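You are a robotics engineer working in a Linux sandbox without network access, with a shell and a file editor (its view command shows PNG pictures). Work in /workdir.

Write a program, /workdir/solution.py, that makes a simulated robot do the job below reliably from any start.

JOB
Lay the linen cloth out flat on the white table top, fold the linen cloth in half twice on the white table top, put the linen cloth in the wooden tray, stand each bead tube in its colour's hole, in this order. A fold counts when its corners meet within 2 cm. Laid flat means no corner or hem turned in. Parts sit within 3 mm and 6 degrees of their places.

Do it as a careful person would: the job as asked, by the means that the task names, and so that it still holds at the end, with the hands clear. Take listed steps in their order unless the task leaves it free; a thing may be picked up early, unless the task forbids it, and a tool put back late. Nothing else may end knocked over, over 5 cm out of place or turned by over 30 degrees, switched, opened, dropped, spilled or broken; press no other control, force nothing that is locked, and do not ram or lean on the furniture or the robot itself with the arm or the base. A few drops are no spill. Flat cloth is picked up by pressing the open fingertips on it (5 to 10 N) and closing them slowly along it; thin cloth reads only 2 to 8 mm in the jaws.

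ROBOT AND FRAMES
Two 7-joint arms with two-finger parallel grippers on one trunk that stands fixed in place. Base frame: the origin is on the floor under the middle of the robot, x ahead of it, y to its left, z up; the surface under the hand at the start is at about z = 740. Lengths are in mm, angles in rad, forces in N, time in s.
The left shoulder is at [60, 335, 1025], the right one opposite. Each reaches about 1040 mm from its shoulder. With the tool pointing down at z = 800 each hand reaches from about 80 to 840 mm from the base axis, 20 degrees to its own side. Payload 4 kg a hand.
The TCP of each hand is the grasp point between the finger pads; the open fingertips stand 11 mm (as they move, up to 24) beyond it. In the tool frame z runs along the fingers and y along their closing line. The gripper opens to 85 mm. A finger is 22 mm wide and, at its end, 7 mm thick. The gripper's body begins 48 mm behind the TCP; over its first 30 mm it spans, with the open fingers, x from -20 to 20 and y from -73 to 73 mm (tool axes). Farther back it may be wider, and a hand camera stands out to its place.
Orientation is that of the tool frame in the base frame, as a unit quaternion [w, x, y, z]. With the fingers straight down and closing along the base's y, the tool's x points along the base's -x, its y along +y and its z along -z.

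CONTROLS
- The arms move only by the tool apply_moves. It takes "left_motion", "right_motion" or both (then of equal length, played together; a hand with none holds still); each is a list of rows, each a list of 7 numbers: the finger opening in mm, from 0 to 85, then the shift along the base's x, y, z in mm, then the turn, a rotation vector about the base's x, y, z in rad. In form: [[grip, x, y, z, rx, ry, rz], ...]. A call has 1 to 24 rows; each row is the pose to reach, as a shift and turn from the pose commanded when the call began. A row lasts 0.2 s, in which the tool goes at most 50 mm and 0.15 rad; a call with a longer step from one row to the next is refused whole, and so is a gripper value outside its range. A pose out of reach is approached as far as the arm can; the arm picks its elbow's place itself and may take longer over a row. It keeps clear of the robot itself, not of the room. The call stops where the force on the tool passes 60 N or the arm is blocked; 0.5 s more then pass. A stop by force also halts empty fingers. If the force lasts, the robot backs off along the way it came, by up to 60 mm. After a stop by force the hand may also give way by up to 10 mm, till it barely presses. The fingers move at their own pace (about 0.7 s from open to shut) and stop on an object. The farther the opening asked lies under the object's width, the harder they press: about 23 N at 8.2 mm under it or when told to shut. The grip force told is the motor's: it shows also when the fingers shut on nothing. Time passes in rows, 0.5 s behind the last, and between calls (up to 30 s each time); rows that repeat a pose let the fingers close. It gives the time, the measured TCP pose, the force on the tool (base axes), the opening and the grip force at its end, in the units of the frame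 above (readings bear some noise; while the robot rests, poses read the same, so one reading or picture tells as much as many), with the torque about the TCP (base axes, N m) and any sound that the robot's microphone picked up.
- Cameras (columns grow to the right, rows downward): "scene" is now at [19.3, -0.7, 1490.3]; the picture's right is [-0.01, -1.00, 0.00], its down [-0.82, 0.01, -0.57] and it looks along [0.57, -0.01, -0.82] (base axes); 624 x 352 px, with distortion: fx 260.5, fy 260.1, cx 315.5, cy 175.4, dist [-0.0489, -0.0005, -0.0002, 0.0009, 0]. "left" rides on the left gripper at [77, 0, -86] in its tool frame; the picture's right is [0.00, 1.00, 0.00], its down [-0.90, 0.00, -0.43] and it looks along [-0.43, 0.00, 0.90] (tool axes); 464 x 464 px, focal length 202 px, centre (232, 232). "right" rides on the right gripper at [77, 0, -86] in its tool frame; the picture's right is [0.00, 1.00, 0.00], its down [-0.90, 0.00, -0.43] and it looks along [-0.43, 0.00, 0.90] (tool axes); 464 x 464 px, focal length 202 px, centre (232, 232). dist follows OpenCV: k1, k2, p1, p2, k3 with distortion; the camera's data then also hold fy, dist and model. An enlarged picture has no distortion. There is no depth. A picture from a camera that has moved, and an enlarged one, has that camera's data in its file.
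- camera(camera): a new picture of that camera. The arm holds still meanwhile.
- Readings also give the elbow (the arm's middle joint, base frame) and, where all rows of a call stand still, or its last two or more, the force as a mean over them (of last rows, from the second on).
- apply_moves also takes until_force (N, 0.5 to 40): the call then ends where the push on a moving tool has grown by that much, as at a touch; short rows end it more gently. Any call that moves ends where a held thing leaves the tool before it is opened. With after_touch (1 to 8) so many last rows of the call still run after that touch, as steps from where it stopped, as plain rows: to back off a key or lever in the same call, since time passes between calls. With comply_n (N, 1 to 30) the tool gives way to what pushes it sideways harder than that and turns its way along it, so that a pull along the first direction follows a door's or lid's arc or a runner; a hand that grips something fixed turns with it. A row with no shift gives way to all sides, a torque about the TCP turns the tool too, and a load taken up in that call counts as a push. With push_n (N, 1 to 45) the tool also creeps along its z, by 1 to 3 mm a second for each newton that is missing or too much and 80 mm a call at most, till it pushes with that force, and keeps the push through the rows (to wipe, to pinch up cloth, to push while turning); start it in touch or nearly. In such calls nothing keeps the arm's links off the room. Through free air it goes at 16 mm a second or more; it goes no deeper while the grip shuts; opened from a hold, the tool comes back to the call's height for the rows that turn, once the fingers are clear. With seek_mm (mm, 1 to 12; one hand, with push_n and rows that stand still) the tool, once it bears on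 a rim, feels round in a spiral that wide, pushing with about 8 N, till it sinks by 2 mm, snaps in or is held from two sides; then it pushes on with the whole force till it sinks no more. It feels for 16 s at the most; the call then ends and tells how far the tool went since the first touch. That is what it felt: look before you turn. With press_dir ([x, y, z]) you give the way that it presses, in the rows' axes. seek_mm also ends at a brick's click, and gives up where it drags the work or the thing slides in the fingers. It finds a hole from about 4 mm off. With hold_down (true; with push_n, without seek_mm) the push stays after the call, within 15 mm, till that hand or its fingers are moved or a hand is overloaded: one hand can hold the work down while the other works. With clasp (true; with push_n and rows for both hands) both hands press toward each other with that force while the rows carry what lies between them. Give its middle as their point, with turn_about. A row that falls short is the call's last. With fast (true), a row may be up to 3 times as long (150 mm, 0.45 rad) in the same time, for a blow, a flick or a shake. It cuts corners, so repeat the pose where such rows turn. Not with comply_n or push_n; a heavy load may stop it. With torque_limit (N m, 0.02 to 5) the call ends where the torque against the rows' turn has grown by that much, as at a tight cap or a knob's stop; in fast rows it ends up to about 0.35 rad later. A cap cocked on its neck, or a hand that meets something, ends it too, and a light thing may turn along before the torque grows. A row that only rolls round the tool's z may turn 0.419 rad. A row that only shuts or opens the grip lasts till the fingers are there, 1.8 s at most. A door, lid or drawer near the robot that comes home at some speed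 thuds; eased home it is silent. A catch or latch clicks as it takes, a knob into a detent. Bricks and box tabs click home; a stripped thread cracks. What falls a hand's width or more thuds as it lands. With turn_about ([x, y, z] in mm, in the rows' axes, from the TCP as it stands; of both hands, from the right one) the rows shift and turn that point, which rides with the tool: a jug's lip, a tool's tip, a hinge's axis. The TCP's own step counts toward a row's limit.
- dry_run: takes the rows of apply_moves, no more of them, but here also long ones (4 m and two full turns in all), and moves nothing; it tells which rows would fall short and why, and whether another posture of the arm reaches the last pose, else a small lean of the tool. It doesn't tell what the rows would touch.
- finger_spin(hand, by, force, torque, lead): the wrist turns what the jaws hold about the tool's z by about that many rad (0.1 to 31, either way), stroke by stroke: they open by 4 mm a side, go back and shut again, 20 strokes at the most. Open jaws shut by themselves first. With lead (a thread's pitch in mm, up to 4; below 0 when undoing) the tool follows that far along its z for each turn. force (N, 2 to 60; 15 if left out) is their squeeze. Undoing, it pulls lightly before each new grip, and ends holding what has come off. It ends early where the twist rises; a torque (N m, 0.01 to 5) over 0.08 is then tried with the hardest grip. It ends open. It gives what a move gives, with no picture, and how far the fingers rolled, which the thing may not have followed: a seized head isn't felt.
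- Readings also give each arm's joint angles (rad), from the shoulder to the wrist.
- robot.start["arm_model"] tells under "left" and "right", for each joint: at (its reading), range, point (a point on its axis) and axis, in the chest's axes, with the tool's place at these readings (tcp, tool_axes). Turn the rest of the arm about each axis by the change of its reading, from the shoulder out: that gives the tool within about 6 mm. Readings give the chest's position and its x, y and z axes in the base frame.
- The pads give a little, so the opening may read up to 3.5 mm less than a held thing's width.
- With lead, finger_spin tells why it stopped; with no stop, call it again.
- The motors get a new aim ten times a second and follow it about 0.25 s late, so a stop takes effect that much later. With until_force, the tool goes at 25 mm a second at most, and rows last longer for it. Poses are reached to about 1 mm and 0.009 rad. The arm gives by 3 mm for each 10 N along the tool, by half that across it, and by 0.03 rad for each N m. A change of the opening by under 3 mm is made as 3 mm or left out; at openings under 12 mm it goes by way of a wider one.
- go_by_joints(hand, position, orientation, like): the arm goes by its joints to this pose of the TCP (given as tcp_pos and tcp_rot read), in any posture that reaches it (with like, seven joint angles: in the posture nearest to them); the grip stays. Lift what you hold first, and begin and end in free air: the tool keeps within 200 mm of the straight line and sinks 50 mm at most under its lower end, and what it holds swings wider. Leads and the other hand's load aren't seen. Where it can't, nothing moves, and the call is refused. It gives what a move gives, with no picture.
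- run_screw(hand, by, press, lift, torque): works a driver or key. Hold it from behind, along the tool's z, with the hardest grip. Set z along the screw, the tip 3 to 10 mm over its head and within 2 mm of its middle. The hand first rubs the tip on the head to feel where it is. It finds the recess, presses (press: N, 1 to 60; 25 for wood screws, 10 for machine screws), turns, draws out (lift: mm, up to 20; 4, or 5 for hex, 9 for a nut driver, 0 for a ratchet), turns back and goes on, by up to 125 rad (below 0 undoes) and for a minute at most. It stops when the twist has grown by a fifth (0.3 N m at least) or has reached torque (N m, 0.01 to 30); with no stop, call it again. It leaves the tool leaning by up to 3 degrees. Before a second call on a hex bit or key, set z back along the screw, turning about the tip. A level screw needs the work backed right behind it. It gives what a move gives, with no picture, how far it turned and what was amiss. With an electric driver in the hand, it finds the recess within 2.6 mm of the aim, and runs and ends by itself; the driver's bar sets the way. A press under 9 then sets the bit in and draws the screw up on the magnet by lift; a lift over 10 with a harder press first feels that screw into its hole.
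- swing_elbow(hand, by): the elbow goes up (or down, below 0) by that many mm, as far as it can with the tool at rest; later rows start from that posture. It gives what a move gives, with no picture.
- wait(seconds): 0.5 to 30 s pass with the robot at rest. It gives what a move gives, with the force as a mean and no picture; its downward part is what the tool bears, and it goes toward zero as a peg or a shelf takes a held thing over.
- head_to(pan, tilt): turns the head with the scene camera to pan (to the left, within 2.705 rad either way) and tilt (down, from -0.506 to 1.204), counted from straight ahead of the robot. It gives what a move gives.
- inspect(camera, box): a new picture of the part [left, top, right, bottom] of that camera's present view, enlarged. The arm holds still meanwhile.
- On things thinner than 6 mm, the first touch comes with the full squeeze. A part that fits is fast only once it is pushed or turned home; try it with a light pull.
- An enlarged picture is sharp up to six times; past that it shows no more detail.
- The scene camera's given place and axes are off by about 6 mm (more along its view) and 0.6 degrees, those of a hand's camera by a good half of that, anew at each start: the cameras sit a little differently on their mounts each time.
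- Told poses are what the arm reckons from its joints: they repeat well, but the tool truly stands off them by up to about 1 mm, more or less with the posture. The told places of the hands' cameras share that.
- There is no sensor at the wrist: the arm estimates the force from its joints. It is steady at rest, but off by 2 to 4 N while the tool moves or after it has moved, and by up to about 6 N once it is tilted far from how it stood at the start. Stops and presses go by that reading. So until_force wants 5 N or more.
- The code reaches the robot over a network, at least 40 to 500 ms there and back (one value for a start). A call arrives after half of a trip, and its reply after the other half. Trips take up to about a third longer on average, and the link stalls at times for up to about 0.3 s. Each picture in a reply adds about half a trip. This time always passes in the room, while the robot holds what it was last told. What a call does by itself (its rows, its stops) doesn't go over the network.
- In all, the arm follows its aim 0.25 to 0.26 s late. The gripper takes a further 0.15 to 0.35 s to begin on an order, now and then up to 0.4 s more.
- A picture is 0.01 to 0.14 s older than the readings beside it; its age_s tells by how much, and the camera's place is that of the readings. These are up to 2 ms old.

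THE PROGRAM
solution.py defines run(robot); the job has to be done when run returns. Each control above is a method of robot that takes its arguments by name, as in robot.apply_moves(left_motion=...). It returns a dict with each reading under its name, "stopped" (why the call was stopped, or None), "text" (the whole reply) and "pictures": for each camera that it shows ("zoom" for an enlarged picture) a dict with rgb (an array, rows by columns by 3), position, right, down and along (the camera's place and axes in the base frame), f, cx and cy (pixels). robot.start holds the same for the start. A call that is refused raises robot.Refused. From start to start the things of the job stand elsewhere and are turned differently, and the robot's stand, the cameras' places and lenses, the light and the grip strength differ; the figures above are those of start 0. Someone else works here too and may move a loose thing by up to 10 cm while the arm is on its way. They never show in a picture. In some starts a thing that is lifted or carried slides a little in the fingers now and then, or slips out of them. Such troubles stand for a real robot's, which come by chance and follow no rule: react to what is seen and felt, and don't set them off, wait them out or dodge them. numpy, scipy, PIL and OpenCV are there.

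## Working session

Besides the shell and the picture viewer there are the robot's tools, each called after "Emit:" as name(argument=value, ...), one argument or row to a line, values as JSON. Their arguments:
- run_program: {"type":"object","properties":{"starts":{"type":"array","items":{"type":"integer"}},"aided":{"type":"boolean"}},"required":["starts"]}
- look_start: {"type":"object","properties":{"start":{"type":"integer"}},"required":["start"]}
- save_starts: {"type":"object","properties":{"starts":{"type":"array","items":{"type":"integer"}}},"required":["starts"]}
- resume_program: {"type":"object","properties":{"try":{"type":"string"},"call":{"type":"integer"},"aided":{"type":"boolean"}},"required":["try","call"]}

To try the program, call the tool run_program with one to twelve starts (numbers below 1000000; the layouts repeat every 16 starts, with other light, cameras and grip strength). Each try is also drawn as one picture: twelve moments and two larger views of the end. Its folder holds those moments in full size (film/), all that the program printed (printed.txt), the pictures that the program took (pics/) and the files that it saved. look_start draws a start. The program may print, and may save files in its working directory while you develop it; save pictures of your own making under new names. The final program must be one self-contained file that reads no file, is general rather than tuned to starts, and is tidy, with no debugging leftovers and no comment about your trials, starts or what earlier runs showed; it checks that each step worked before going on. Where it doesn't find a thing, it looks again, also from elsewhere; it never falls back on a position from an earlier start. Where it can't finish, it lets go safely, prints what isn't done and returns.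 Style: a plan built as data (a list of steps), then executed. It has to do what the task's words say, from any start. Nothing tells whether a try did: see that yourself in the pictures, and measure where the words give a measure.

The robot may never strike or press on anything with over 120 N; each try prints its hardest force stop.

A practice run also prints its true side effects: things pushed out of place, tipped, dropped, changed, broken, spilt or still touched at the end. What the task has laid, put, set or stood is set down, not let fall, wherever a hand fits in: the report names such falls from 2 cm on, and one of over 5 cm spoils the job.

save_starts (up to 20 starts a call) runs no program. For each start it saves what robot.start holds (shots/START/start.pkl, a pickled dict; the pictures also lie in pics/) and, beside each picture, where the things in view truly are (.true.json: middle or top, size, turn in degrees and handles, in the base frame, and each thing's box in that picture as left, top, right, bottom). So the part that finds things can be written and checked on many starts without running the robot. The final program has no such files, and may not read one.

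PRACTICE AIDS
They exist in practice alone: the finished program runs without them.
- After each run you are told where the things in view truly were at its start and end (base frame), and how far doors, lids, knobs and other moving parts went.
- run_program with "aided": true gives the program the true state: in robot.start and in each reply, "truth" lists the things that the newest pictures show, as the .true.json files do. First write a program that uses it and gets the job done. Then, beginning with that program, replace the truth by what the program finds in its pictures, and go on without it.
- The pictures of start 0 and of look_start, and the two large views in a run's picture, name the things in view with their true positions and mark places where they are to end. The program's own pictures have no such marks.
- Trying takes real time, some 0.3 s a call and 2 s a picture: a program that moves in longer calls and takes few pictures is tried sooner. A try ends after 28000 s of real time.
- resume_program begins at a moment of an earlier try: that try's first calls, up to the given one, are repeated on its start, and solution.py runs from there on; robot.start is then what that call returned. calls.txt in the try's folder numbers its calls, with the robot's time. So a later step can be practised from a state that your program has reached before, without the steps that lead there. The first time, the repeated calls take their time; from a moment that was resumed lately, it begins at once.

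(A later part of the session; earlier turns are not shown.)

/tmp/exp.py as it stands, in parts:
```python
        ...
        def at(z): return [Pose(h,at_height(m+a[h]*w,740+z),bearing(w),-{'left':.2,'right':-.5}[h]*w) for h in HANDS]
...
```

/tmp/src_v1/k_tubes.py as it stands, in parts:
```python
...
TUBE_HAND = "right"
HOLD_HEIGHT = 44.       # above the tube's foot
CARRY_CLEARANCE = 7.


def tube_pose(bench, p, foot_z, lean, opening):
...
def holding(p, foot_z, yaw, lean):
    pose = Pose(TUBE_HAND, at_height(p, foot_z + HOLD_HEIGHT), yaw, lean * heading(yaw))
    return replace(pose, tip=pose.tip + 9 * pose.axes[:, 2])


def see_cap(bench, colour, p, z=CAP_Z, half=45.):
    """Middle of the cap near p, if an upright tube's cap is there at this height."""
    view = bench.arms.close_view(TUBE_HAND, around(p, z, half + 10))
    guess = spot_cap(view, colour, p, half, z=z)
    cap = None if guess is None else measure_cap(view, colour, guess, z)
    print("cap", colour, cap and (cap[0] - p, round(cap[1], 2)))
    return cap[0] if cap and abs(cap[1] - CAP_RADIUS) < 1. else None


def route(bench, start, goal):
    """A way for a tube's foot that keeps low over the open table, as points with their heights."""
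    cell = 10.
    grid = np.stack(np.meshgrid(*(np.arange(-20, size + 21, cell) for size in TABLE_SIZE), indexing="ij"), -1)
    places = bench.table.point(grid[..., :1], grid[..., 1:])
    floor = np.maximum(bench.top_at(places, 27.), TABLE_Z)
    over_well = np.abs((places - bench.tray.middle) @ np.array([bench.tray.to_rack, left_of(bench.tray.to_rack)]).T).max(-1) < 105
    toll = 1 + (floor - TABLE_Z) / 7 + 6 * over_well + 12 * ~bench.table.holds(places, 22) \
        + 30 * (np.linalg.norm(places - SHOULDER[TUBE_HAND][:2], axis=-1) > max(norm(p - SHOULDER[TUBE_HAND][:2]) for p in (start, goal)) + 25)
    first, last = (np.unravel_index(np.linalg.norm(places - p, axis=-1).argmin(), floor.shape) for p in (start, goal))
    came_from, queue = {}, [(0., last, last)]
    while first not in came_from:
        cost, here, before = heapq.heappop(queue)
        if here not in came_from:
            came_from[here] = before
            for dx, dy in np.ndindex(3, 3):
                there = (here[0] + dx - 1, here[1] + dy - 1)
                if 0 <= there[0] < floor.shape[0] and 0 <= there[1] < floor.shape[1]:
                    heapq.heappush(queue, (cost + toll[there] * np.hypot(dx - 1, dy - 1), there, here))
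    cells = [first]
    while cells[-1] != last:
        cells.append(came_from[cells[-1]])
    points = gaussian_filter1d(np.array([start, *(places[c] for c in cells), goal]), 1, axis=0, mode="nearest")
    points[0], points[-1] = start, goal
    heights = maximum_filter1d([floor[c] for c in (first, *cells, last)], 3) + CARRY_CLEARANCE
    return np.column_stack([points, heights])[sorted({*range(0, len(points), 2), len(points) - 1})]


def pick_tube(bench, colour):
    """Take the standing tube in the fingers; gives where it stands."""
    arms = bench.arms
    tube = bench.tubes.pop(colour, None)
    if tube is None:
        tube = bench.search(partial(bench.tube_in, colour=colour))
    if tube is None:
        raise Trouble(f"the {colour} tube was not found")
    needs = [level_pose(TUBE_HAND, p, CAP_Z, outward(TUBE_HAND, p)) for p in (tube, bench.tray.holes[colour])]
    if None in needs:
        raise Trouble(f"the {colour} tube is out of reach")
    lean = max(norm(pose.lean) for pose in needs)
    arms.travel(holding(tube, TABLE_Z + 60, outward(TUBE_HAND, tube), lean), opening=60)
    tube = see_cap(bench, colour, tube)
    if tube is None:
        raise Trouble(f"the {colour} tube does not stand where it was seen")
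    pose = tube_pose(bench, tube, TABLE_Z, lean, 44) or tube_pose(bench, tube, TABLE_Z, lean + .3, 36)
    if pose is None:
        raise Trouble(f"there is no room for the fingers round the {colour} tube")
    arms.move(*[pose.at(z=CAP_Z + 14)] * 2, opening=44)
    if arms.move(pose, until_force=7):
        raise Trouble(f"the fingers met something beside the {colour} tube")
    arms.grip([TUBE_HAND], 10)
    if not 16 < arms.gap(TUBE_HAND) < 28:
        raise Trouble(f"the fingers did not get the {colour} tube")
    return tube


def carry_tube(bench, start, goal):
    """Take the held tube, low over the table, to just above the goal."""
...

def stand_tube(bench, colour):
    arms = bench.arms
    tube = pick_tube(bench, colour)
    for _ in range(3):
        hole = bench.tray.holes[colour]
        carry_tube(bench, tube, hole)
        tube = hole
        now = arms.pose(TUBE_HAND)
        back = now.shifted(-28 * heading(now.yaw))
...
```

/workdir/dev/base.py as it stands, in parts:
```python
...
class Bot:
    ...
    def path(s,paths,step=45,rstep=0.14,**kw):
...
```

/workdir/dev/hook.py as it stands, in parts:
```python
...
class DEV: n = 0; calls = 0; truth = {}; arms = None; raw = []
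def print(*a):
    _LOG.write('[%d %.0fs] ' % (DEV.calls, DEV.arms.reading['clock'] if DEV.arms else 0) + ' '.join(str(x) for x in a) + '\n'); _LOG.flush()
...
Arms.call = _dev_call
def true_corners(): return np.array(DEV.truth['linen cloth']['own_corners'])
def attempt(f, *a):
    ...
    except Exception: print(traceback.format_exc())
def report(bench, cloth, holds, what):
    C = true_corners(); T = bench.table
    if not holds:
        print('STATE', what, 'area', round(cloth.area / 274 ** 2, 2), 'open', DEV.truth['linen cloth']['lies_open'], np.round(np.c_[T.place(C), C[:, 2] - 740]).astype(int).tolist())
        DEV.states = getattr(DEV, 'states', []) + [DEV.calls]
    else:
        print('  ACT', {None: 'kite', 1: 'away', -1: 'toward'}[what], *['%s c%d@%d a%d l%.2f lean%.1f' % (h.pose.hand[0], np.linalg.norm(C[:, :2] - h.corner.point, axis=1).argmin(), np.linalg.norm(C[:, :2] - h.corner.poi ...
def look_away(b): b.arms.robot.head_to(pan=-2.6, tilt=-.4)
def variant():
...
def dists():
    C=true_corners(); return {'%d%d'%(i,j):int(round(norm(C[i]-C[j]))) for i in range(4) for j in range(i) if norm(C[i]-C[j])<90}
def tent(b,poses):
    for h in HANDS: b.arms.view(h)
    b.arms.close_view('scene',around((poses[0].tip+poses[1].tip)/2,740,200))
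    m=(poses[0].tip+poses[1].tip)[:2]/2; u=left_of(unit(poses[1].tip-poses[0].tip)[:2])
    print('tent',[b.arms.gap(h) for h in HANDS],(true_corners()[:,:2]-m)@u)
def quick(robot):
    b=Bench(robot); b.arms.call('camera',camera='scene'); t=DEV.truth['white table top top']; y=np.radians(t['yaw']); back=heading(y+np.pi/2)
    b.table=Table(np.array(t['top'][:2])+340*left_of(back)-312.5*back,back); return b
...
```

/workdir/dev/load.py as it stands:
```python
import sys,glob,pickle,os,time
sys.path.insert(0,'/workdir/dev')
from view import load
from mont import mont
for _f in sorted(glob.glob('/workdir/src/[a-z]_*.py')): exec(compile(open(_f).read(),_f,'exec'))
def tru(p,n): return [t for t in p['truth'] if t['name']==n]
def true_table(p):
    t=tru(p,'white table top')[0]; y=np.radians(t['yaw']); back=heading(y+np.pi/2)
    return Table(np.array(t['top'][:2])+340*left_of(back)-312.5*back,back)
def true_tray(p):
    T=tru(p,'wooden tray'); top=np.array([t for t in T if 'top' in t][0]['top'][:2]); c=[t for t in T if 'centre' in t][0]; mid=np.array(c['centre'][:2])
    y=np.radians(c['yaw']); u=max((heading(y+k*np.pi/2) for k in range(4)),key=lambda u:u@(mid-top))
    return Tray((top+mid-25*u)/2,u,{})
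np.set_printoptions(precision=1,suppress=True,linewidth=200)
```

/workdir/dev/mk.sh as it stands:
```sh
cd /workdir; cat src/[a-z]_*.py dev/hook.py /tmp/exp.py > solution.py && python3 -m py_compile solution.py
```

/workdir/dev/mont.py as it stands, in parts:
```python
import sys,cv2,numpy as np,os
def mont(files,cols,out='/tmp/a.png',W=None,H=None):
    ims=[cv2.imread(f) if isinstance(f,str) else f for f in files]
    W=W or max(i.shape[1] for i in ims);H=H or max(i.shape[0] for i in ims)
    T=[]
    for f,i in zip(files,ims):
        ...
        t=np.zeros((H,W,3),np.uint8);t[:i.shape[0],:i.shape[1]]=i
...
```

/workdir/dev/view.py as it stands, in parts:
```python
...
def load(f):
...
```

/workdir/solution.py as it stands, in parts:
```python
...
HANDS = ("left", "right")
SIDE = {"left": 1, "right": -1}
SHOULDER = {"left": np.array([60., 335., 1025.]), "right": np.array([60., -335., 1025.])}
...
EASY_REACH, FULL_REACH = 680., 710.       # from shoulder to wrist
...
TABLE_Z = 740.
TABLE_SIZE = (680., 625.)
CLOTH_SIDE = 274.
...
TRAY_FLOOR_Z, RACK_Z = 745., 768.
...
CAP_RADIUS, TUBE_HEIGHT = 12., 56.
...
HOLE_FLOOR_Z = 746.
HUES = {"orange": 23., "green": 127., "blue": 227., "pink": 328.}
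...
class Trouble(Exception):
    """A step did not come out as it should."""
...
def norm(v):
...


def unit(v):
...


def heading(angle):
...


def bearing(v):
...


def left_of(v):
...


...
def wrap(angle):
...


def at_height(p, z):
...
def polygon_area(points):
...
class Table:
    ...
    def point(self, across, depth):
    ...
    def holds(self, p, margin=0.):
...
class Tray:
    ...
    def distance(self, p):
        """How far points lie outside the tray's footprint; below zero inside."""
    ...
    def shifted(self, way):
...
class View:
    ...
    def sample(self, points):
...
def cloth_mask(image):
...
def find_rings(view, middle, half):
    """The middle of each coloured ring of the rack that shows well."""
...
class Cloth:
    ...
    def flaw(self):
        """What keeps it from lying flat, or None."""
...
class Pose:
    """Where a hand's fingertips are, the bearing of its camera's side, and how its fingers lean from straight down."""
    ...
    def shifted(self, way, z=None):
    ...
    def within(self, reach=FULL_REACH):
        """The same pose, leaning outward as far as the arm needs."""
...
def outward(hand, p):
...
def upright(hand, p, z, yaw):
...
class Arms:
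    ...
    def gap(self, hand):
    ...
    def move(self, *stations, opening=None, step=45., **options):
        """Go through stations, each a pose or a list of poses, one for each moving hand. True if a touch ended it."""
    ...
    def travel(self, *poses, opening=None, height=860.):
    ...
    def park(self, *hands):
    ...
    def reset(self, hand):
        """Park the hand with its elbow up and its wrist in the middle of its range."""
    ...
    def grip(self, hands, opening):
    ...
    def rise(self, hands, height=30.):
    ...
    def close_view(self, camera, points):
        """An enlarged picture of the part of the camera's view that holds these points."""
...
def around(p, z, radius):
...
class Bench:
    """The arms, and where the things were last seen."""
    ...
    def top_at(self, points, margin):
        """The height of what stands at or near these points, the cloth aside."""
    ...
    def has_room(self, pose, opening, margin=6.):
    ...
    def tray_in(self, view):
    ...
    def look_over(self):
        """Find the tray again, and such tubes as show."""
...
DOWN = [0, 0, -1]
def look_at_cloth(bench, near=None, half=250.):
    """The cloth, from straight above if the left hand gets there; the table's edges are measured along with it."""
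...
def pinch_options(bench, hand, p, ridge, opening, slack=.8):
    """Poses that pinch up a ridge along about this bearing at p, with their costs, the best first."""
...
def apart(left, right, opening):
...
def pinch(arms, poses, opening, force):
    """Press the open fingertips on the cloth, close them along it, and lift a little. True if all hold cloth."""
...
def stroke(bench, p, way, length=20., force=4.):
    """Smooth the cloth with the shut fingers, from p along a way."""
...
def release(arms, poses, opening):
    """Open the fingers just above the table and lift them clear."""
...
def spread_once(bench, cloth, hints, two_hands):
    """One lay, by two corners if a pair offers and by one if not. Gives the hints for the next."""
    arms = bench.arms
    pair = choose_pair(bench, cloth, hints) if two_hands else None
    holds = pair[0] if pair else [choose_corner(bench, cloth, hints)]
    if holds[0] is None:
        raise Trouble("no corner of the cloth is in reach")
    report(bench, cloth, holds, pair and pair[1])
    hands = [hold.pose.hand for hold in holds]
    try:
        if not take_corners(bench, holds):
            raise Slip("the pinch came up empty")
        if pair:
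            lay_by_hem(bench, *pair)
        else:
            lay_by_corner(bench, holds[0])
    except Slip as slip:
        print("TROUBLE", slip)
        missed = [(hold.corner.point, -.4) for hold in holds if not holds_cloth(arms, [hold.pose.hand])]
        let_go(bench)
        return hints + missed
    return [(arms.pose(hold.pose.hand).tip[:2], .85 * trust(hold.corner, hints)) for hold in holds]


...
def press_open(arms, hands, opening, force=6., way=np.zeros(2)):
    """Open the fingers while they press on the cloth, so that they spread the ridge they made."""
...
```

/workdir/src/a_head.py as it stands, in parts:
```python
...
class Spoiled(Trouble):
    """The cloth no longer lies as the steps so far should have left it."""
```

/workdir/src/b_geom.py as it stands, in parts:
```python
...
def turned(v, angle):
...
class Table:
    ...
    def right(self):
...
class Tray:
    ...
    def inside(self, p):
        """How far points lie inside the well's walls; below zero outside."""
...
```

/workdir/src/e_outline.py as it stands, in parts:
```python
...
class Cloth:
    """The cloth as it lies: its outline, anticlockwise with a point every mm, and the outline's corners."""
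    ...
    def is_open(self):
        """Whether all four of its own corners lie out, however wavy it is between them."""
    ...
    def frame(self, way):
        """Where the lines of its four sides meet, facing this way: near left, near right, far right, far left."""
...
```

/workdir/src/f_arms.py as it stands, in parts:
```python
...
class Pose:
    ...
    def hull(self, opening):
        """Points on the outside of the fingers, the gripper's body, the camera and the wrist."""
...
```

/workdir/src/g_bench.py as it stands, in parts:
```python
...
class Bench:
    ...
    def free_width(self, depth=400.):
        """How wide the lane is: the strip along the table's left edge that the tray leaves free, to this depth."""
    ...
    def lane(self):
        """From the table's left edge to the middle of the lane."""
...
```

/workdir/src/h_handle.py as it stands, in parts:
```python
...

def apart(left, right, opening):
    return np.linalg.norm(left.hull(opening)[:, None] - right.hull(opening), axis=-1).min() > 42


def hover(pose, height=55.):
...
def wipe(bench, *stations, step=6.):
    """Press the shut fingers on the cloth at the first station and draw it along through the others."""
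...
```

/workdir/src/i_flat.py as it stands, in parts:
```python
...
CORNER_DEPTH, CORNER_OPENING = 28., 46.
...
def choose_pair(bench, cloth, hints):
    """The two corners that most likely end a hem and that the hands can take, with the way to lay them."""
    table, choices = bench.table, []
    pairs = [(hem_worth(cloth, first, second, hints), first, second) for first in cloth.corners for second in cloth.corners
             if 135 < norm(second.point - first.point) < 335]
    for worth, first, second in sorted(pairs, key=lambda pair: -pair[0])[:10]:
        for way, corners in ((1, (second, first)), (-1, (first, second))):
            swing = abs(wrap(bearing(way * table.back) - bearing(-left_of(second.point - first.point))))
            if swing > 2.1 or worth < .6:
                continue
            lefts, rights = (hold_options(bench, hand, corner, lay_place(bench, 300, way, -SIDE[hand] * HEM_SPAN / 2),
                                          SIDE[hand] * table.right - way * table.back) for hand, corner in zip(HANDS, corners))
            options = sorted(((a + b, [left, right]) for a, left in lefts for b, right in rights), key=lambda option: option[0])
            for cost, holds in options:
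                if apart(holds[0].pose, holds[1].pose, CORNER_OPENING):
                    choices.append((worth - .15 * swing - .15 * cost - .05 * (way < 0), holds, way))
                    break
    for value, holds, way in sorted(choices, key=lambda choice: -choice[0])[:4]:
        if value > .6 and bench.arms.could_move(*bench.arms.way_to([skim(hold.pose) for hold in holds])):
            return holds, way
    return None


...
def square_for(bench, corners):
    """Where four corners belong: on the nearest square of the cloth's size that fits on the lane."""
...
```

```bash
cd /workdir && cat > src/j_folds.py <<'EOF'
# ---------------------------------------------------------------- folding the cloth
# Each fold: both hands pinch up a ridge along the fold's line, check that the cloth lies out equally far on
# either side of it, hang it in front of the table, and draw it onto the top over the edge.

RIDGE_OPENING = 62.
RIDGE_HEIGHT = 52.
HANG = (CLOTH_SIDE - RIDGE_OPENING) / 2
EDGE_LAY = ((-50, HANG - 45), (10, 55), (80, 35), (150, 16))       # depth and height of the hands
HALF_SIDE = CLOTH_SIDE / 2


def facing(corners):
    """The way from the near side of a frame into it."""
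    return left_of(unit(corners[1] - corners[0]))


def folded_frame(bench, width):
    """The frame of the folded cloth, if it is this wide, half its side deep, and trim."""
    cloth = bench.cloth or look_at_cloth(bench)
    corners = cloth.frame(bench.to_fold)
    sides = np.linalg.norm(np.roll(corners, -1, 0) - corners, axis=1)
    over = sides - (width, HALF_SIDE) * 2
    print("  frame", sides, "fill %.2f" % (cloth.area / polygon_area(corners)), "skew %.1f" % ((corners[2] + corners[3] - corners[0] - corners[1]) / 2 @ left_of(facing(corners))), dists())  #D
    if over.max() > 20 or over.min() < -.1 * width - 8 or abs(cloth.area / polygon_area(corners) - 1) > .07:
        raise Spoiled("the fold is not trim")
    bench.to_fold = facing(corners)
    return corners


def skirts(bench, pose, inward):
    """How far the cloth lies out to the left and to the right of the ridge, beside the hand that holds it up."""
    ticks, rows = np.arange(40., 150.), np.arange(6., 34., 3.)
    places = pose.tip[:2] + rows[:, None, None] * inward + np.array([1, -1])[:, None, None, None] * ticks[:, None] * left_of(inward)
    view = bench.arms.close_view(pose.hand, at_height(places.reshape(-1, 2), TABLE_Z))
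    masks = [cloth_mask(view.sample(at_height(side, TABLE_Z + 2))) for side in places]
    return np.array([np.median((mask * ticks).max(1)) for mask in masks])


def raise_ridge(bench, poses, force, checkers):
    """Pinch up the ridge and hold it taut; gives the poses, and how unevenly the cloth lies out from it."""
    arms = bench.arms
    across = unit((poses[1].tip - poses[0].tip)[:2])
    arms.travel(*map(hover, poses), opening=RIDGE_OPENING)
    if not pinch(bench, poses, RIDGE_OPENING, force):
        return poses, np.inf
    poses = [pose.shifted(-2 * SIDE[pose.hand] * across, TABLE_Z + RIDGE_HEIGHT) for pose in poses]
    arms.move(poses, step=15)
    seen = np.array([skirts(bench, pose, SIDE[pose.hand] * across) for pose in poses if pose.hand in checkers])
    tent(bench, poses, seen)  #D
    thick = max(map(arms.gap, HANDS)) - 5.5
    return poses, max(np.abs(seen[:, 0] - seen[:, 1]).max(), 1.3 * (seen.max() - 92), 8 + 5 * thick if thick > 0 else 0)


def lay_over_edge(bench, hands_at, middle, swing, across):
    """Lay the ridge's cloth down doubled; hands_at gives the poses for a place, a height and a swing."""
    arms, table = bench.arms, bench.table
    front = table.point(across, EDGE_LAY[0][0])
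    aloft = [hands_at(middle + share * (front - middle), HANG + 25, share * swing) for share in np.linspace(0, 1, 7)]
    arms.move(*aloft, aloft[-1], aloft[-1], step=35)
    low = [hands_at(table.point(across, depth), height, swing) for depth, height in EDGE_LAY]
    arms.move(*low, step=22)
    arms.move(*[low[-1]] * 3, opening=30)
    beyond = EDGE_LAY[-1][0] + RIDGE_OPENING / 2
    arms.move(hands_at(table.point(across, beyond + 10), 12, swing), hands_at(table.point(across, beyond + 20), 72, swing), step=15)
    bench.to_fold = table.back


def tolerance(bench, name):
    """How unevenly a ridge may lie: little at first, more after each one that had to be let go."""
    return min(7 + 2 * bench.setbacks[name], 15)


def first_ridge(bench, cloth):
    """The poses that pinch the flat cloth's middle line at its left and right sides, or None."""
    corners = cloth.frame(bench.table.back)
    ends = (corners[0] + corners[3]) / 2, (corners[1] + corners[2]) / 2
    poses = []
    for hand, end, other in zip(HANDS, ends, ends[::-1]):
        inward = unit(other - end)
        options = pinch_options(bench, hand, end + 18 * inward, bearing(inward), RIDGE_OPENING, 0.)
        if not options:
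            return None
        pose = options[0][1]
        poses.append(pose.shifted(np.clip(50 * pose.lean @ inward, -4, 6) * inward))
    return poses if apart(*poses, RIDGE_OPENING) else None


def fold_in_half(bench):
    arms, table = bench.arms, bench.table
    poses = bench.cloth and first_ridge(bench, bench.cloth)
    if not poses:
        raise Spoiled("the cloth has to be laid flat again")
    poses, uneven = raise_ridge(bench, poses, 12, HANDS)
    if uneven > tolerance(bench, "first ridge"):
        bench.setbacks["first ridge"] += 1
        arms.move([pose.at(z=TABLE_Z + 14) for pose in poses], step=12)
        press_open(arms, HANDS, RIDGE_OPENING + 10)
        raise Spoiled("the ridge did not run along the cloth's middle")
    middle = (poses[0].tip + poses[1].tip)[:2] / 2

    def hands_at(place, height, swing):
        return [pose.swung(swing).at(place + turned(pose.tip[:2] - middle, swing), TABLE_Z + height).within() for pose in poses]

    lay_over_edge(bench, hands_at, middle, wrap(bearing(table.right) - bearing(poses[1].tip - poses[0].tip)), bench.lane())
    folded_frame(bench, CLOTH_SIDE)


def close_pair(middle, way, z, span):
    """Both hands close together on a ridge along this way, the left ahead, leaning apart and as the arms' reach asks."""
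    def pair(extra):
        return [Pose(hand, at_height(middle + SIDE[hand] * way * span / 2, z), bearing(way), (lean + extra) * way)
                for hand, lean in zip(HANDS, (-.2, .5))]
    return min(map(pair, np.arange(0, .36, .05)), key=lambda poses: max(FULL_REACH - 10, *(pose.reach for pose in poses)))


def second_ridge(bench, corners, reach=FULL_REACH):
    """The poses that pinch the doubled cloth across its middle, at its hems and at its fold, or None."""
    way, hem = facing(corners), (corners[0] + corners[1]) / 2
    first, last = 23., np.clip(((corners[2] + corners[3]) / 2 - hem) @ way - 19, 118, 125)
    poses = close_pair(hem + way * (first + last) / 2, way, TABLE_Z, last - first)
    return poses if all(pose.reach < reach and bench.has_room(pose, RIDGE_OPENING) for pose in poses) else None


def turn_doubled(bench, corners):
    """Turn and shift the doubled cloth on the table, by its two ends, till both hands can get at its middle."""
    table, middle, moves = bench.table, corners.mean(0), []
    for angle in np.arange(0, 1.6, .13):
        for place in (table.point(across, depth) for across in range(130, 250, 10) for depth in range(110, 190, 10)):
            moved = place + turned(corners - middle, angle)
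            if np.all(table.holds(moved, 4)) and bench.tray.distance((moved + np.roll(moved, 1, 0) * [[[0]], [[1]]]) / [[[1]], [[2]]]).min() > 10:
                moves.append((angle + norm(place - middle) / 150, angle, place, moved))
    angle, place = next(((angle, place) for _, angle, place, moved in sorted(moves, key=lambda move: move[0])
                         if second_ridge(bench, moved, FULL_REACH - 12)), (None, None))
    if angle is None:
        raise Spoiled("there is no place where both hands get at the doubled cloth")
    print("  turn %.2f" % angle, table.place(middle), table.place(place))  #D
    shares, paths = np.linspace(0, 1, 7), []
    for hand, end in zip(HANDS, ((corners[0] + corners[3]) / 2, (corners[1] + corners[2]) / 2)):
        spoke = end - middle - 24 * unit(end - middle)
        places = [middle + share * (place - middle) + turned(spoke * (1 + .03 * share), share * angle) for share in shares]
        options = ([upright(hand, p, TABLE_Z, outward(hand, end) + twist + share * angle).within(700) for p, share in zip(places, shares)]
                   for twist in sorted(np.arange(-2.2, 1.3, .2), key=lambda twist: abs(twist + angle / 2)))
        paths.append(next((path for path in options if all(bench.has_room(pose, 0) for pose in path)), None))
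    if None in paths:
        raise Spoiled("there is no room to turn the doubled cloth")
    wipe(bench, *map(list, zip(*paths)), step=10.)
    bench.to_fold = turned(bench.to_fold, angle)


def draw_out_ends(bench, corners):
    """Stroke both ends of the doubled cloth outward, so that it lies at its full length."""
    along = unit(corners[1] - corners[0])
    slack = CLOTH_SIDE - norm(corners[1] + corners[2] - corners[0] - corners[3]) / 2
    for way, hem, fold in ((-along, corners[0], corners[3]), (along, corners[1], corners[2])):
        stroke(bench, .6 * hem + .4 * fold - 30 * way, (slack / 2 + 8) * way)


def fold_in_half_again(bench):
    arms, table = bench.arms, bench.table
    for _ in range(4):
        corners = folded_frame(bench, CLOTH_SIDE)
        poses = second_ridge(bench, corners)
        if poses is None:
            turn_doubled(bench, corners)
        elif norm(corners[1] + corners[2] - corners[0] - corners[3]) / 2 < CLOTH_SIDE - 8:
            draw_out_ends(bench, corners)
        else:
            break
    else:
        raise Spoiled("the doubled cloth does not lie ready")
    poses, uneven = raise_ridge(bench, poses, 14, ["right"])
    if uneven > tolerance(bench, "second ridge"):
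        bench.setbacks["second ridge"] += 1
        low = [pose.at(z=TABLE_Z + 16) for pose in poses]
        arms.move(low, step=12)
        release(arms, low, 50)
        along = unit(corners[1] - corners[0])
        draw_out_ends(bench, corners + 22 * np.array([1, -1, -1, 1])[:, None] * along)
        raise Trouble("the ridge did not run across the cloth's middle")
    way, span = facing(corners), norm(poses[0].tip - poses[1].tip)
    swing = wrap(bearing(-table.right) - bearing(way))

    def hands_at(place, height, swing):
        return [pose.within() for pose in close_pair(place, turned(way, swing), TABLE_Z + height, span)]

    def strain(across):
        poses = [pose for depth in (0, 70, 130, 190) for pose in hands_at(table.point(across, depth), 12, swing)]
        return sum(norm(pose.lean) + 5 * (not bench.has_room(pose, 30)) for pose in poses) + abs(across - 175) / 500

    across = min(np.arange(100, bench.free_width(230) - 85, 5), key=strain, default=100)
    lay_over_edge(bench, hands_at, (poses[0].tip + poses[1].tip)[:2] / 2, swing, across)
    folded_frame(bench, HALF_SIDE)


# ---------------------------------------------------------------- putting the cloth in the tray

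CARRY_OPENING, CARRY_INSET = 58., 22.
CARRY_HEIGHT = TABLE_Z + 168
TRAY_LAY = ((-135, CARRY_HEIGHT), (-135, 841), (-70, 820), (-20, 795), (32, 775), (32, 759))       # along the well, and z


def tray_stations(tray, pose, forward, way):
    """The hand's way into the well, the cloth trailing over the rim."""
    swung = pose.swung(wrap(bearing(way) - bearing(forward)))
    return [swung.at(tray.middle + along * way, z) for along, z in TRAY_LAY]


def choose_carry(bench, corners):
    """The pose that pinches the folded cloth at its last fold, and the way along which it is drawn into the well."""
    tray, forward = bench.tray, left_of(unit(corners[2] - corners[3]))
    p, options = (corners[2] + corners[3]) / 2 - CARRY_INSET * forward, []
    for way in heading(bearing(tray.to_rack) + np.arange(4) * np.pi / 2).T:
        crowd = sum(np.all(np.abs(turned(tube - tray.middle, -bearing(way)) + (125, 0)) < (70, 105)) for tube in bench.tubes.values())
        for hand in HANDS:
            for yaw in bearing(forward) + np.array([-1, 1]) * np.pi / 2:
                for lean in np.arange(-.6, .61, .05):
                    pose = Pose(hand, at_height(p - np.clip(50 * lean, -8, 8) * -heading(yaw), TABLE_Z), yaw, lean * heading(yaw))
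                    stations = tray_stations(tray, pose, forward, way)
                    beyond = max(station.reach for station in stations) - FULL_REACH
                    twists = np.array([pose.twist, stations[0].twist, stations[-1].twist])
                    if pose.reach < FULL_REACH and beyond < 90 and np.abs(twists).max() < 2.25:
                        cost = abs(lean) + max(beyond, 0) / 80 + .15 * np.ptp(twists) + 2 * crowd + .25 * (way @ tray.to_rack < -.5)
                        options.append((cost, pose, way))
    for _, pose, way in sorted(options, key=lambda option: option[0]):
        if bench.has_room(pose, CARRY_OPENING) and bench.has_room(tray_stations(tray, pose, forward, way)[-1].within(), 10):
            return pose, forward, way
    raise Trouble("no hand gets from the cloth to the tray")


def put_in_tray(bench):
    arms = bench.arms
    pose, forward, way = choose_carry(bench, folded_frame(bench, HALF_SIDE))
    hand = pose.hand
    print("  carry", hand, pose.lean, "twist %.1f" % pose.twist, bench.tray.to_rack @ way)  #D
    arms.park(*(other for other in HANDS if other != hand))
    arms.travel(hover(pose), opening=CARRY_OPENING)
    if not pinch(bench, [pose], CARRY_OPENING, 12):
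        raise Trouble("the pinch came up empty")
    arms.move(pose.at(z=CARRY_HEIGHT).within(), step=25)
    for _ in range(3):
        stations = [station.within() for station in tray_stations(bench.tray, pose, forward, way)]
        arms.move(stations[0], step=30)
        print("  aloft", dists())  #D
        tray = bench.tray_in(arms.view(hand)) or bench.tray_in(arms.close_view("scene", around(bench.tray.rack, RACK_Z, 230)))
        moved = tray and max(norm(tray.middle - bench.tray.middle), norm(tray.rack - bench.tray.rack))
        print("  tray moved", moved)  #D
        if not moved or moved < 8:
            break
        way, bench.tray = turned(way, bearing(tray.to_rack) - bearing(bench.tray.to_rack)), tray
    arms.move(*stations, step=18)
    press_open(arms, [hand], 40, way)
    cloth = look_at_cloth(bench)
    print("  in tray", bench.tray.inside(cloth.outline).min(), cloth.area / HALF_SIDE ** 2, bench.tray.place(cloth.middle), dists(), DEV.truth['linen cloth']['top_z'])  #D
    if bench.tray.inside(cloth.outline).min() < -25:
        raise Spoiled("the cloth does not lie in the tray")


EOF
python3 - <<'EOF'
f='/workdir/src/k_tubes.py'; s=open(f).read()
s=s.replace('bench.tray.holes[colour]','bench.tray.hole(colour)')
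s=s.replace('''round(cap[1], 2)))
''','''round(cap[1], 2)))  #D
''')
s=s.replace('''    floor = np.maximum(bench.top_at(places, 27.), TABLE_Z)
    over_well = np.abs((places - bench.tray.middle) @ np.array([bench.tray.to_rack, left_of(bench.tray.to_rack)]).T).max(-1) < 105
''','''    over_well = bench.tray.inside(places) > -18
    floor = np.maximum(bench.top_at(places, 27.), np.where(over_well, RACK_Z, TABLE_Z))
''')
i=s.index('def stand_tube')
s=s[:i]+'''def set_tube_down(bench):
    """Lower the held tube till it stands, and let go of it."""
    arms = bench.arms
    now = arms.pose(TUBE_HAND)
    arms.move(now.at(z=TABLE_Z + HOLD_HEIGHT - 14), step=5, until_force=6)
    arms.grip([TUBE_HAND], 40)
    arms.rise([TUBE_HAND], 60)


def free_spot(bench, near):
    """The nearest place on the table, off the lane, with room all round for the fingers."""
    places = bench.table.point(*np.mgrid[400:TABLE_SIZE[0] - 50:10, 50:TABLE_SIZE[1] - 50:10].reshape(2, -1, 1))
    free = (bench.top_at(places, 55.) == 0) & (bench.tray.distance(places) > 0)
    reach = np.linalg.norm(places - SHOULDER[TUBE_HAND][:2], axis=1)
    return places[np.argmin(np.linalg.norm(places - near, axis=1) + 3 * np.maximum(reach - 690, 0) + 1000 * ~free)]


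def clear_lane(bench):
    """Stand the tubes that are in the cloth's way aside. True if there were any."""
    limit = bench.lane() + CLOTH_SIDE / 2 + 50, 470
    in_way = [colour for colour, tube in bench.tubes.items() if np.all(bench.table.place(tube) < limit)]
    for colour in in_way:
        bench.arms.park("left")
        tube = pick_tube(bench, colour)
        spot = free_spot(bench, tube)
        carry_tube(bench, tube, spot)
        set_tube_down(bench)
        bench.tubes[colour] = spot
    return bool(in_way)


def stand_tube(bench, colour):
    arms = bench.arms
    bench.placed.discard(colour)
    bench.look_over()
    tube = pick_tube(bench, colour)
    for _ in range(3):
        hole = bench.tray.hole(colour)
        carry_tube(bench, tube, hole)
        tube, now = hole, arms.pose(TUBE_HAND)
        ring = find_rings(arms.close_view(TUBE_HAND, around(hole, RACK_Z, 50)), hole, 45).get(colour)
        print("ring", None if ring is None else ring - hole)  #D
        if ring is not None:
            break
        bench.tray = bench.tray_in(arms.view(TUBE_HAND)) or bench.tray_in(arms.view("scene")) or bench.tray
    else:
        raise Trouble(f"the {colour} hole was not seen")
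    seated = holding(ring, HOLE_FLOOR_Z, now.yaw, norm(now.lean))
    arms.move(*[hover(seated, RACK_Z - HOLE_FLOOR_Z + 6)] * 2)
    arms.move(hover(seated, -3), step=5, until_force=6)
    print("down", arms.pose(TUBE_HAND).tip - seated.tip)  #D
    if arms.pose(TUBE_HAND).tip[2] > seated.tip[2] + 12:
        arms.rows({TUBE_HAND: [[TUBE_GRIP, 0, 0, 0, 0, 0, 0]] * 3}, push_n=9, seek_mm=6, press_dir=DOWN, until_force=40)
        print("seek", arms.pose(TUBE_HAND).tip - seated.tip)  #D
    arms.grip([TUBE_HAND], 36)
    arms.rise([TUBE_HAND], 50)
    cap = see_cap(bench, colour, ring, HOLE_FLOOR_Z + TUBE_HEIGHT)
    if cap is None or norm(cap - ring) > 3.5:
        raise Trouble(f"the {colour} tube does not sit in its hole")
    bench.placed.add(colour)


'''
s=s.replace("arms.grip([TUBE_HAND], 10)","arms.grip([TUBE_HAND], TUBE_GRIP)").replace("CARRY_CLEARANCE = 7.\n","CARRY_CLEARANCE = 7.\nTUBE_GRIP = 10.\n")
open(f,'w').write(s)
EOF
cat > src/l_plan.py <<'EOF'
# ---------------------------------------------------------------- the plan

def take_hands_clear(bench):
    for hand in sorted(HANDS, key=lambda hand: -bench.arms.pose(hand).tip[2]):
        try:
            bench.arms.park(hand)
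        except Trouble:
            bench.arms.reset(hand)


def recover(bench):
    """Set down what the hands hold and take them clear of the work."""
    arms = bench.arms
    bench.cloth = None
    holds_tube = arms.opening[TUBE_HAND] == TUBE_GRIP and arms.gap(TUBE_HAND) > 16
    for action in (set_tube_down if holds_tube else set_cloth_down, take_hands_clear):
        for _ in range(2):
            try:
                action(bench)
                break
            except Trouble as trouble:
                print(f"While letting go: {trouble}.")


@dataclass
class Step:
    name: str
    action: Callable
    tries: int = 4


LAY_FLAT = Step("lay the cloth flat", lay_flat, 2)
PLAN = [
    Step("find the white table top", find_the_table, 2),
    Step("calibrate the right hand's camera", partial(calibrate_hand_camera, hand="right")),
    Step("calibrate the head's camera", calibrate_head_camera),
    Step("calibrate the left hand's camera", partial(calibrate_hand_camera, hand="left")),
    Step("measure the table", measure_table),
    LAY_FLAT,
    Step("fold the cloth in half", fold_in_half, 8),
    Step("fold the cloth in half again", fold_in_half_again, 8),
    Step("put the cloth in the tray", put_in_tray),
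    *(Step(f"stand the {colour} tube in its hole", partial(stand_tube, colour=colour), 5) for colour in HUES),
    Step("take the hands clear", take_hands_clear),
]


def run(robot):
    bench, index = Bench(robot), 0
    while index < len(PLAN):
        step = PLAN[index]
        try:
            print("STEP", step.name)  #D
            step.action(bench)
            index += 1
        except Trouble as trouble:
            print(f"Could not {step.name}: {trouble}.")
            recover(bench)
            bench.setbacks[step.name] += 1
            if bench.setbacks[step.name] >= step.tries:
                print("Not done: " + "; ".join(later.name for later in PLAN[index:-1]) + ".")
                return
            if isinstance(trouble, Spoiled):
                index = PLAN.index(LAY_FLAT)
    print("All steps are done.")
EOF
python3 - <<'EOF'
f='/workdir/dev/hook.py'; s=open(f).read()
i=s.index('def report('); j=s.index('def look_away')
s=s[:i]+'''def report(bench, cloth, holds=None, what=None):
    C = true_corners(); T = bench.table
    if not holds:
        print('STATE', 'area', round(cloth.area / CLOTH_SIDE ** 2, 2), 'open', DEV.truth['linen cloth']['lies_open'], (cloth.flaw() or 'FLAT') if cloth.area > .8 * CLOTH_SIDE ** 2 else '', np.round(np.c_[T.place(C), C[:, 2] - 740]).astype(int).tolist())
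    else:
        print('  ACT', {None: 'kite', 1: 'away', -1: 'toward'}[what], *['%s c%d@%d a%d l%.2f lean%.1f' % (h.pose.hand[0], np.linalg.norm(C[:, :2] - h.corner.point, axis=1).argmin(), np.linalg.norm(C[:, :2] - h.corner.point, axis=1).min(), h.corner.angle, h.corner.likeness, norm(h.pose.lean)) for h in holds], 'L%d' % norm(holds[0].corner.point - holds[-1].corner.point))
'''+s[j:]
i=s.index('def tent('); j=s.index('def quick')
s=s[:i]+'''def tent(b,poses,seen):
    m=(poses[0].tip+poses[1].tip)[:2]/2; a=unit(poses[1].tip-poses[0].tip)[:2]; C=true_corners()[:,:2]-m
    print('  tent',[b.arms.gap(h) for h in HANDS],'seen',seen.tolist(),'true',C@left_of(a),C@a)
'''+s[j:]
open(f,'w').write(s)
EOF
echo > /tmp/exp.py; sh dev/mk.sh; python3 -m pyflakes solution.py 2>/dev/null | head
```

```text
(no output)
```

```bash
cd /workdir && cat > dev/plan_test.py <<'EOF'
import sys; sys.path.insert(0,'/workdir/dev')
from load import *
import load as L, json
L.dists=lambda:''
class R:
    class Refused(Exception): pass
def bench_for(s):
    st=pickle.load(open(f'/workdir/shots/{s}/start.pkl','rb')); r=R(); r.start=st
    T=json.load(open(f'/workdir/shots/{s}/pics/000_scene.true.json')); p={'truth':T['things']}
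    b=Bench(r); b.table=true_table(p); b.tray=true_tray(p)
    b.tubes={c:np.array(t['centre'][:2]) for c,t in zip(HUES,tru(p,'bead tube'))}
    return b
def rect(b,t,s,w,d,a=0):
    return np.array([b.table.point(t,s)+turned(i*w/2*b.table.right+j*d/2*b.table.back,a) for i,j in((-1,-1),(1,-1),(1,1),(-1,1))])
def cloth_of(C):
    pts=np.vstack([np.linspace(C[k],C[(k+1)%4],int(norm(C[k]-C[(k+1)%4])),endpoint=False) for k in range(4)]); return Cloth(pts)
if __name__=='__main__':
  for s in range(16):
    b=bench_for(s); t0=time.time()
    for c,t in list(b.tubes.items()):
        if b.table.place(t)[0]<b.lane()+188: del b.tubes[c]; b.tubes[c]=free_spot(b,t); print(' moved',b.table.place(t),b.table.place(b.tubes[c]))
    c=cloth_of(rect(b,b.lane(),175,277,277)); P=first_ridge(b,c)
    out=[s,'free',b.free_width(),'lane',b.lane(),c.flaw(),c.is_open(),P and ['%.2f tw%.2f'%(norm(p.lean),p.twist) for p in P]]
    C=rect(b,b.lane(),130,277,138); P=second_ridge(b,C); b.to_fold=b.table.back
    if P is None:
        got=[]; L.wipe=lambda b,*st,**k: got.append(st)
        turn_doubled(b,C); out+=[[('%.2f'%norm(p.lean),'%.1f'%p.twist) for p in got[0][0]+got[0][-1]]]
    else: out+=[[round(norm(p.lean),2) for p in P]]
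    pose,f,way=choose_carry(b,rect(b,180,130,138,138)); st=tray_stations(b.tray,pose,f,way)
    out+=['carry',pose.hand,'%.2f'%norm(pose.lean),'tw %.1f %.1f'%(pose.twist,st[-1].twist),'reach',round(max(x.reach for x in st)),round(way@b.tray.to_rack),'%.1fs'%(time.time()-t0)]
    print(*out)
  b=bench_for(4); C=rect(b,120,175,250,260,.2); print(b.table.place(C),b.table.place(square_for(b,C)))
EOF
python3 dev/plan_test.py
```

```text
Traceback (most recent call last):
  File "/workdir/dev/plan_test.py", line 19, in <module>
    b=bench_for(s); t0=time.time()
  File "/workdir/dev/plan_test.py", line 10, in bench_for
    b=Bench(r); b.table=true_table(p); b.tray=true_tray(p)
                                              ~~~~~~~~~^^^
  File "/workdir/dev/load.py", line 13, in true_tray
    return Tray((top+mid-25*u)/2,u,{})
TypeError: Tray.__init__() takes 3 positional arguments but 4 were given
```

```bash
cd /workdir && sed -i 's/,u,{})/,u)/' dev/load.py && python3 dev/plan_test.py
```

```text
  turn 0.52 [170. 130.] [200. 140.]
0 free 360.0 lane 170.0 None True ['0.27 tw0.87', '0.09 tw0.15'] [('0.06', '-0.2'), ('0.10', '-0.2'), ('0.00', '0.3'), ('0.06', '0.4')] carry left 0.00 tw 1.0 0.3 reach 700 0 0.4s
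 moved [316.  292.5] [400. 280.]
1 free 318.0 lane 159.0 None True None [0.2, 0.5] carry right 0.00 tw 0.7 1.3 reach 529 0 0.1s
  turn 0.91 [154. 130.] [150. 160.]
2 free 308.0 lane 154.0 None True ['0.30 tw0.76', '0.27 tw0.07'] [('0.10', '-0.4'), ('0.28', '-0.4'), ('0.00', '0.5'), ('0.46', '0.7')] carry left 0.00 tw 0.9 1.4 reach 554 1 0.3s
3 free 292.0 lane 146.0 None True None [0.2, 0.5] carry right 0.05 tw 0.8 0.3 reach 711 0 0.1s
4 free 306.0 lane 153.0 None True None [0.2, 0.5] carry right 0.00 tw 0.7 0.9 reach 701 0 0.1s
  turn 0.65 [161. 130.] [160. 150.]
5 free 322.0 lane 161.0 None True ['0.30 tw0.86', '0.12 tw0.14'] [('0.08', '-0.4'), ('0.12', '-0.4'), ('0.00', '0.2'), ('0.22', '0.4')] carry left 0.45 tw 1.0 -0.0 reach 706 0 0.4s
6 free 360.0 lane 170.0 None True None [0.2, 0.5] carry right 0.20 tw 0.8 -0.3 reach 693 0 0.1s
7 free 298.0 lane 149.0 None True None [0.2, 0.5] carry left 0.00 tw 1.9 1.7 reach 644 1 0.1s
8 free 290.0 lane 145.0 None True ['0.00 tw-1.67', '0.06 tw0.82'] [0.2, 0.5] carry left 0.00 tw -1.4 -1.4 reach 687 0 0.2s
9 free 326.0 lane 163.0 None True ['0.00 tw-1.55', '0.06 tw0.94'] [0.2, 0.5] carry left 0.05 tw -1.3 -0.9 reach 705 1 0.1s
10 free 300.0 lane 150.0 None True None [0.2, 0.5] carry right 0.15 tw 0.7 0.9 reach 713 -1 0.2s
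11 free 350.0 lane 170.0 None True None [0.2, 0.5] carry right 0.15 tw 0.8 0.0 reach 712 0 0.1s
12 free 354.0 lane 170.0 None True None [0.2, 0.5] carry right 0.00 tw 0.9 1.3 reach 503 1 0.1s
 moved [318.1 256.6] [400. 280.]
  turn 0.78 [170. 130.] [190. 160.]
13 free 360.0 lane 170.0 None True ['0.24 tw0.78', '0.21 tw0.07'] [('0.06', '-0.4'), ('0.24', '-0.4'), ('0.00', '0.4'), ('0.30', '0.5')] carry left 0.00 tw -2.2 -1.8 reach 506 0 0.4s
14 free 306.0 lane 153.0 None True None [0.2, 0.5] carry right 0.00 tw 0.9 1.4 reach 662 0 0.1s
15 free 292.0 lane 146.0 None True ['0.00 tw-1.67', '0.06 tw0.83'] [0.2, 0.5] carry left 0.00 tw -1.4 -1.3 reach 687 0 0.1s
[[ 23.3  22.8]
 [268.3  72.4]
 [216.7 327.2]
 [-28.3 277.6]] [[ 21.   30.2]
 [296.6  44.2]
 [282.6 319.8]
 [  7.  305.8]]
```

```bash
cd /workdir && python3 - <<'EOF'
def sub(f,a,b):
    s=open(f).read(); assert a in s,(f,a); open(f,'w').write(s.replace(a,b))
sub('src/h_handle.py','''def apart(left, right, opening):
    return np.linalg.norm(left.hull(opening)[:, None] - right.hull(opening), axis=-1).min() > 42''','''def clearance(left, right, opening):
    return np.linalg.norm(left.hull(opening)[:, None] - right.hull(opening), axis=-1).min()''')
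sub('src/i_flat.py','if apart(holds[0].pose, holds[1].pose, CORNER_OPENING):','if clearance(holds[0].pose, holds[1].pose, CORNER_OPENING) > 42:')
sub('src/j_folds.py','if apart(*poses, RIDGE_OPENING) else','if clearance(*poses, RIDGE_OPENING) > 28 else')
EOF
python3 dev/plan_test.py | grep -c "None True None"; sh dev/mk.sh
```

```text
0
```

Emit:
run_program(
  starts=[4,0,1],
  aided=true,
)

```text
start 4: the program ran to its end; ended at 1330 s after 557 calls; force stops 0; side effects: none; picture: runs/030_start4/film.png
truly, at the start (base frame, mm): linen cloth middle [567.0, 162.0, 760.0], its own corners [[488.0, 203.0, 762.0], [552.0, 154.0, 741.0], [514.0, 107.0, 741.0], [656.0, 209.0, 741.0]], 23% lying open; white table top top [672.0, 23.0, 740.0], turned -90.0 degrees; wooden tray top [670.0, -54.0, 745.0], turned 165.0 degrees; wooden tray middle [663.0, -78.0, 754.0], turned 165.0 degrees; bead tube middle [460.0, -34.0, 768.0], turned -60.0 degrees; bead tube middle [493.0, -203.0, 768.0], turned -27.0 degrees; bead tube middle [737.0, -282.0, 768.0], turned -27.0 degrees; bead tube middle [562.0, -262.0, 768.0], turned 70.0 degrees; cone holder middle [513.0, 468.0, 774.0], turned -90.0 degrees; tension disc middle [577.0, 468.0, 762.0], turned -90.0 degrees; tension weight middle [629.0, 468.0, 759.0], turned -90.0 degrees; violet cord cone middle [693.0, 468.0, 813.0], turned -90.0 degrees; spooler parts board middle [605.0, 508.0, 757.0], turned -90.0 degrees; tension disc middle [511.0, 548.0, 762.0], turned -90.0 degrees; guide arm middle [604.0, 548.0, 765.0], turned -90.0 degrees; guide mast middle [695.0, 548.0, 835.0], turned -90.0 degrees
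truly, at the end (base frame, mm): linen cloth middle [588.0, 191.0, 745.0], its own corners [[503.0, 42.0, 741.0], [499.0, 273.0, 741.0], [662.0, 327.0, 741.0], [670.0, 67.0, 741.0]], 69% lying open; white table top top [672.0, 23.0, 740.0], turned -90.0 degrees; wooden tray top [670.0, -54.0, 745.0], turned 165.0 degrees; wooden tray middle [663.0, -78.0, 754.0], turned 165.0 degrees; bead tube middle [460.0, -34.0, 768.0], turned -60.0 degrees; bead tube middle [493.0, -203.0, 768.0], turned -27.0 degrees; bead tube middle [737.0, -282.0, 768.0], turned -27.0 degrees; bead tube middle [562.0, -262.0, 768.0], turned 70.0 degrees; cone holder middle [513.0, 468.0, 774.0], turned -90.0 degrees; tension disc middle [511.0, 548.0, 762.0], turned -90.0 degrees; tension disc middle [577.0, 468.0, 762.0], turned -90.0 degrees; guide arm middle [604.0, 548.0, 765.0], turned -90.0 degrees; spooler parts board middle [605.0, 508.0, 757.0], turned -90.0 degrees; tension weight middle [629.0, 468.0, 759.0], turned -90.0 degrees; guide mast middle [695.0, 548.0, 835.0], turned -90.0 degrees; violet cord cone middle [693.0, 468.0, 813.0], turned -90.0 degrees

start 0: the program ran to its end; ended at 1458 s after 535 calls; force stops 0; side effects: none; picture: runs/030_start0/film.png
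truly, at the start (base frame, mm): linen cloth middle [776.0, 144.0, 757.0], its own corners [[784.0, 238.0, 745.0], [760.0, 166.0, 742.0], [674.0, 103.0, 766.0], [895.0, 91.0, 741.0]], 34% lying open; white table top top [704.0, -35.0, 740.0], turned -135.0 degrees; wooden tray top [579.0, -111.0, 745.0], turned 63.0 degrees; wooden tray middle [556.0, -100.0, 754.0], turned 63.0 degrees; bead tube middle [415.0, 43.0, 768.0], turned 97.0 degrees; bead tube middle [368.0, -21.0, 768.0], turned 110.0 degrees; bead tube middle [479.0, -244.0, 768.0], turned -166.0 degrees; bead tube middle [319.0, -70.0, 768.0], turned -160.0 degrees
truly, at the end (base frame, mm): linen cloth middle [786.0, 129.0, 752.0], its own corners [[640.0, 203.0, 755.0], [782.0, 152.0, 741.0], [915.0, 9.0, 748.0], [795.0, 177.0, 748.0]], 32% lying open; white table top top [704.0, -35.0, 740.0], turned -135.0 degrees; wooden tray top [579.0, -111.0, 745.0], turned 63.0 degrees; wooden tray middle [556.0, -100.0, 754.0], turned 63.0 degrees; bead tube middle [415.0, 43.0, 768.0], turned 97.0 degrees; bead tube middle [368.0, -21.0, 768.0], turned 110.0 degrees; bead tube middle [479.0, -244.0, 768.0], turned -166.0 degrees; bead tube middle [319.0, -70.0, 768.0], turned -160.0 degrees

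start 1: the program ran to its end; ended at 578 s after 244 calls; force stops 0; side effects: none; picture: runs/030_start1/film.png
truly, at the start (base frame, mm): linen cloth middle [546.0, 195.0, 757.0], its own corners [[469.0, 286.0, 776.0], [521.0, 196.0, 741.0], [511.0, 145.0, 741.0], [631.0, 279.0, 741.0]], 31% lying open; white table top top [672.0, 23.0, 740.0], turned -90.0 degrees; wooden tray top [472.0, -67.0, 745.0], turned -164.0 degrees; wooden tray middle [479.0, -91.0, 754.0], turned -164.0 degrees; bead tube middle [706.0, -60.0, 768.0], turned 85.0 degrees; bead tube middle [492.0, -275.0, 768.0], turned 18.0 degrees; bead tube middle [686.0, -180.0, 768.0], turned 179.0 degrees; bead tube middle [652.0, 47.0, 768.0], turned -178.0 degrees; cone holder middle [513.0, 468.0, 774.0], turned -90.0 degrees; tension disc middle [577.0, 468.0, 762.0], turned -90.0 degrees; violet cord cone middle [693.0, 468.0, 813.0], turned -90.0 degrees; tension weight middle [629.0, 468.0, 759.0], turned -90.0 degrees; spooler parts board middle [605.0, 508.0, 757.0], turned -90.0 degrees; tension disc middle [511.0, 548.0, 762.0], turned -90.0 degrees; guide mast middle [695.0, 548.0, 835.0], turned -90.0 degrees; guide arm middle [604.0, 548.0, 765.0], turned -90.0 degrees
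truly, at the end (base frame, mm): linen cloth middle [480.0, -67.0, 752.0], its own corners [[437.0, -159.0, 751.0], [435.0, -144.0, 752.0], [444.0, -141.0, 754.0], [440.0, -128.0, 752.0]], 25% lying open; white table top top [672.0, 23.0, 740.0], turned -90.0 degrees; wooden tray top [472.0, -67.0, 745.0], turned -164.0 degrees; wooden tray middle [479.0, -91.0, 754.0], turned -164.0 degrees; bead tube middle [570.0, -161.0, 774.0], turned 82.0 degrees; bead tube middle [526.0, -174.0, 774.0], turned 29.0 degrees; bead tube middle [482.0, -186.0, 774.0], turned -175.0 degrees; bead tube middle [438.0, -199.0, 774.0], turned 169.0 degrees; cone holder middle [513.0, 468.0, 774.0], turned -90.0 degrees; tension disc middle [511.0, 548.0, 762.0], turned -90.0 degrees; tension disc middle [577.0, 468.0, 762.0], turned -90.0 degrees; guide arm middle [604.0, 548.0, 765.0], turned -90.0 degrees; spooler parts board middle [605.0, 508.0, 757.0], turned -90.0 degrees; tension weight middle [629.0, 468.0, 759.0], turned -90.0 degrees; guide mast middle [695.0, 548.0, 835.0], turned -90.0 degrees; violet cord cone middle [693.0, 468.0, 813.0], turned -90.0 degrees
```

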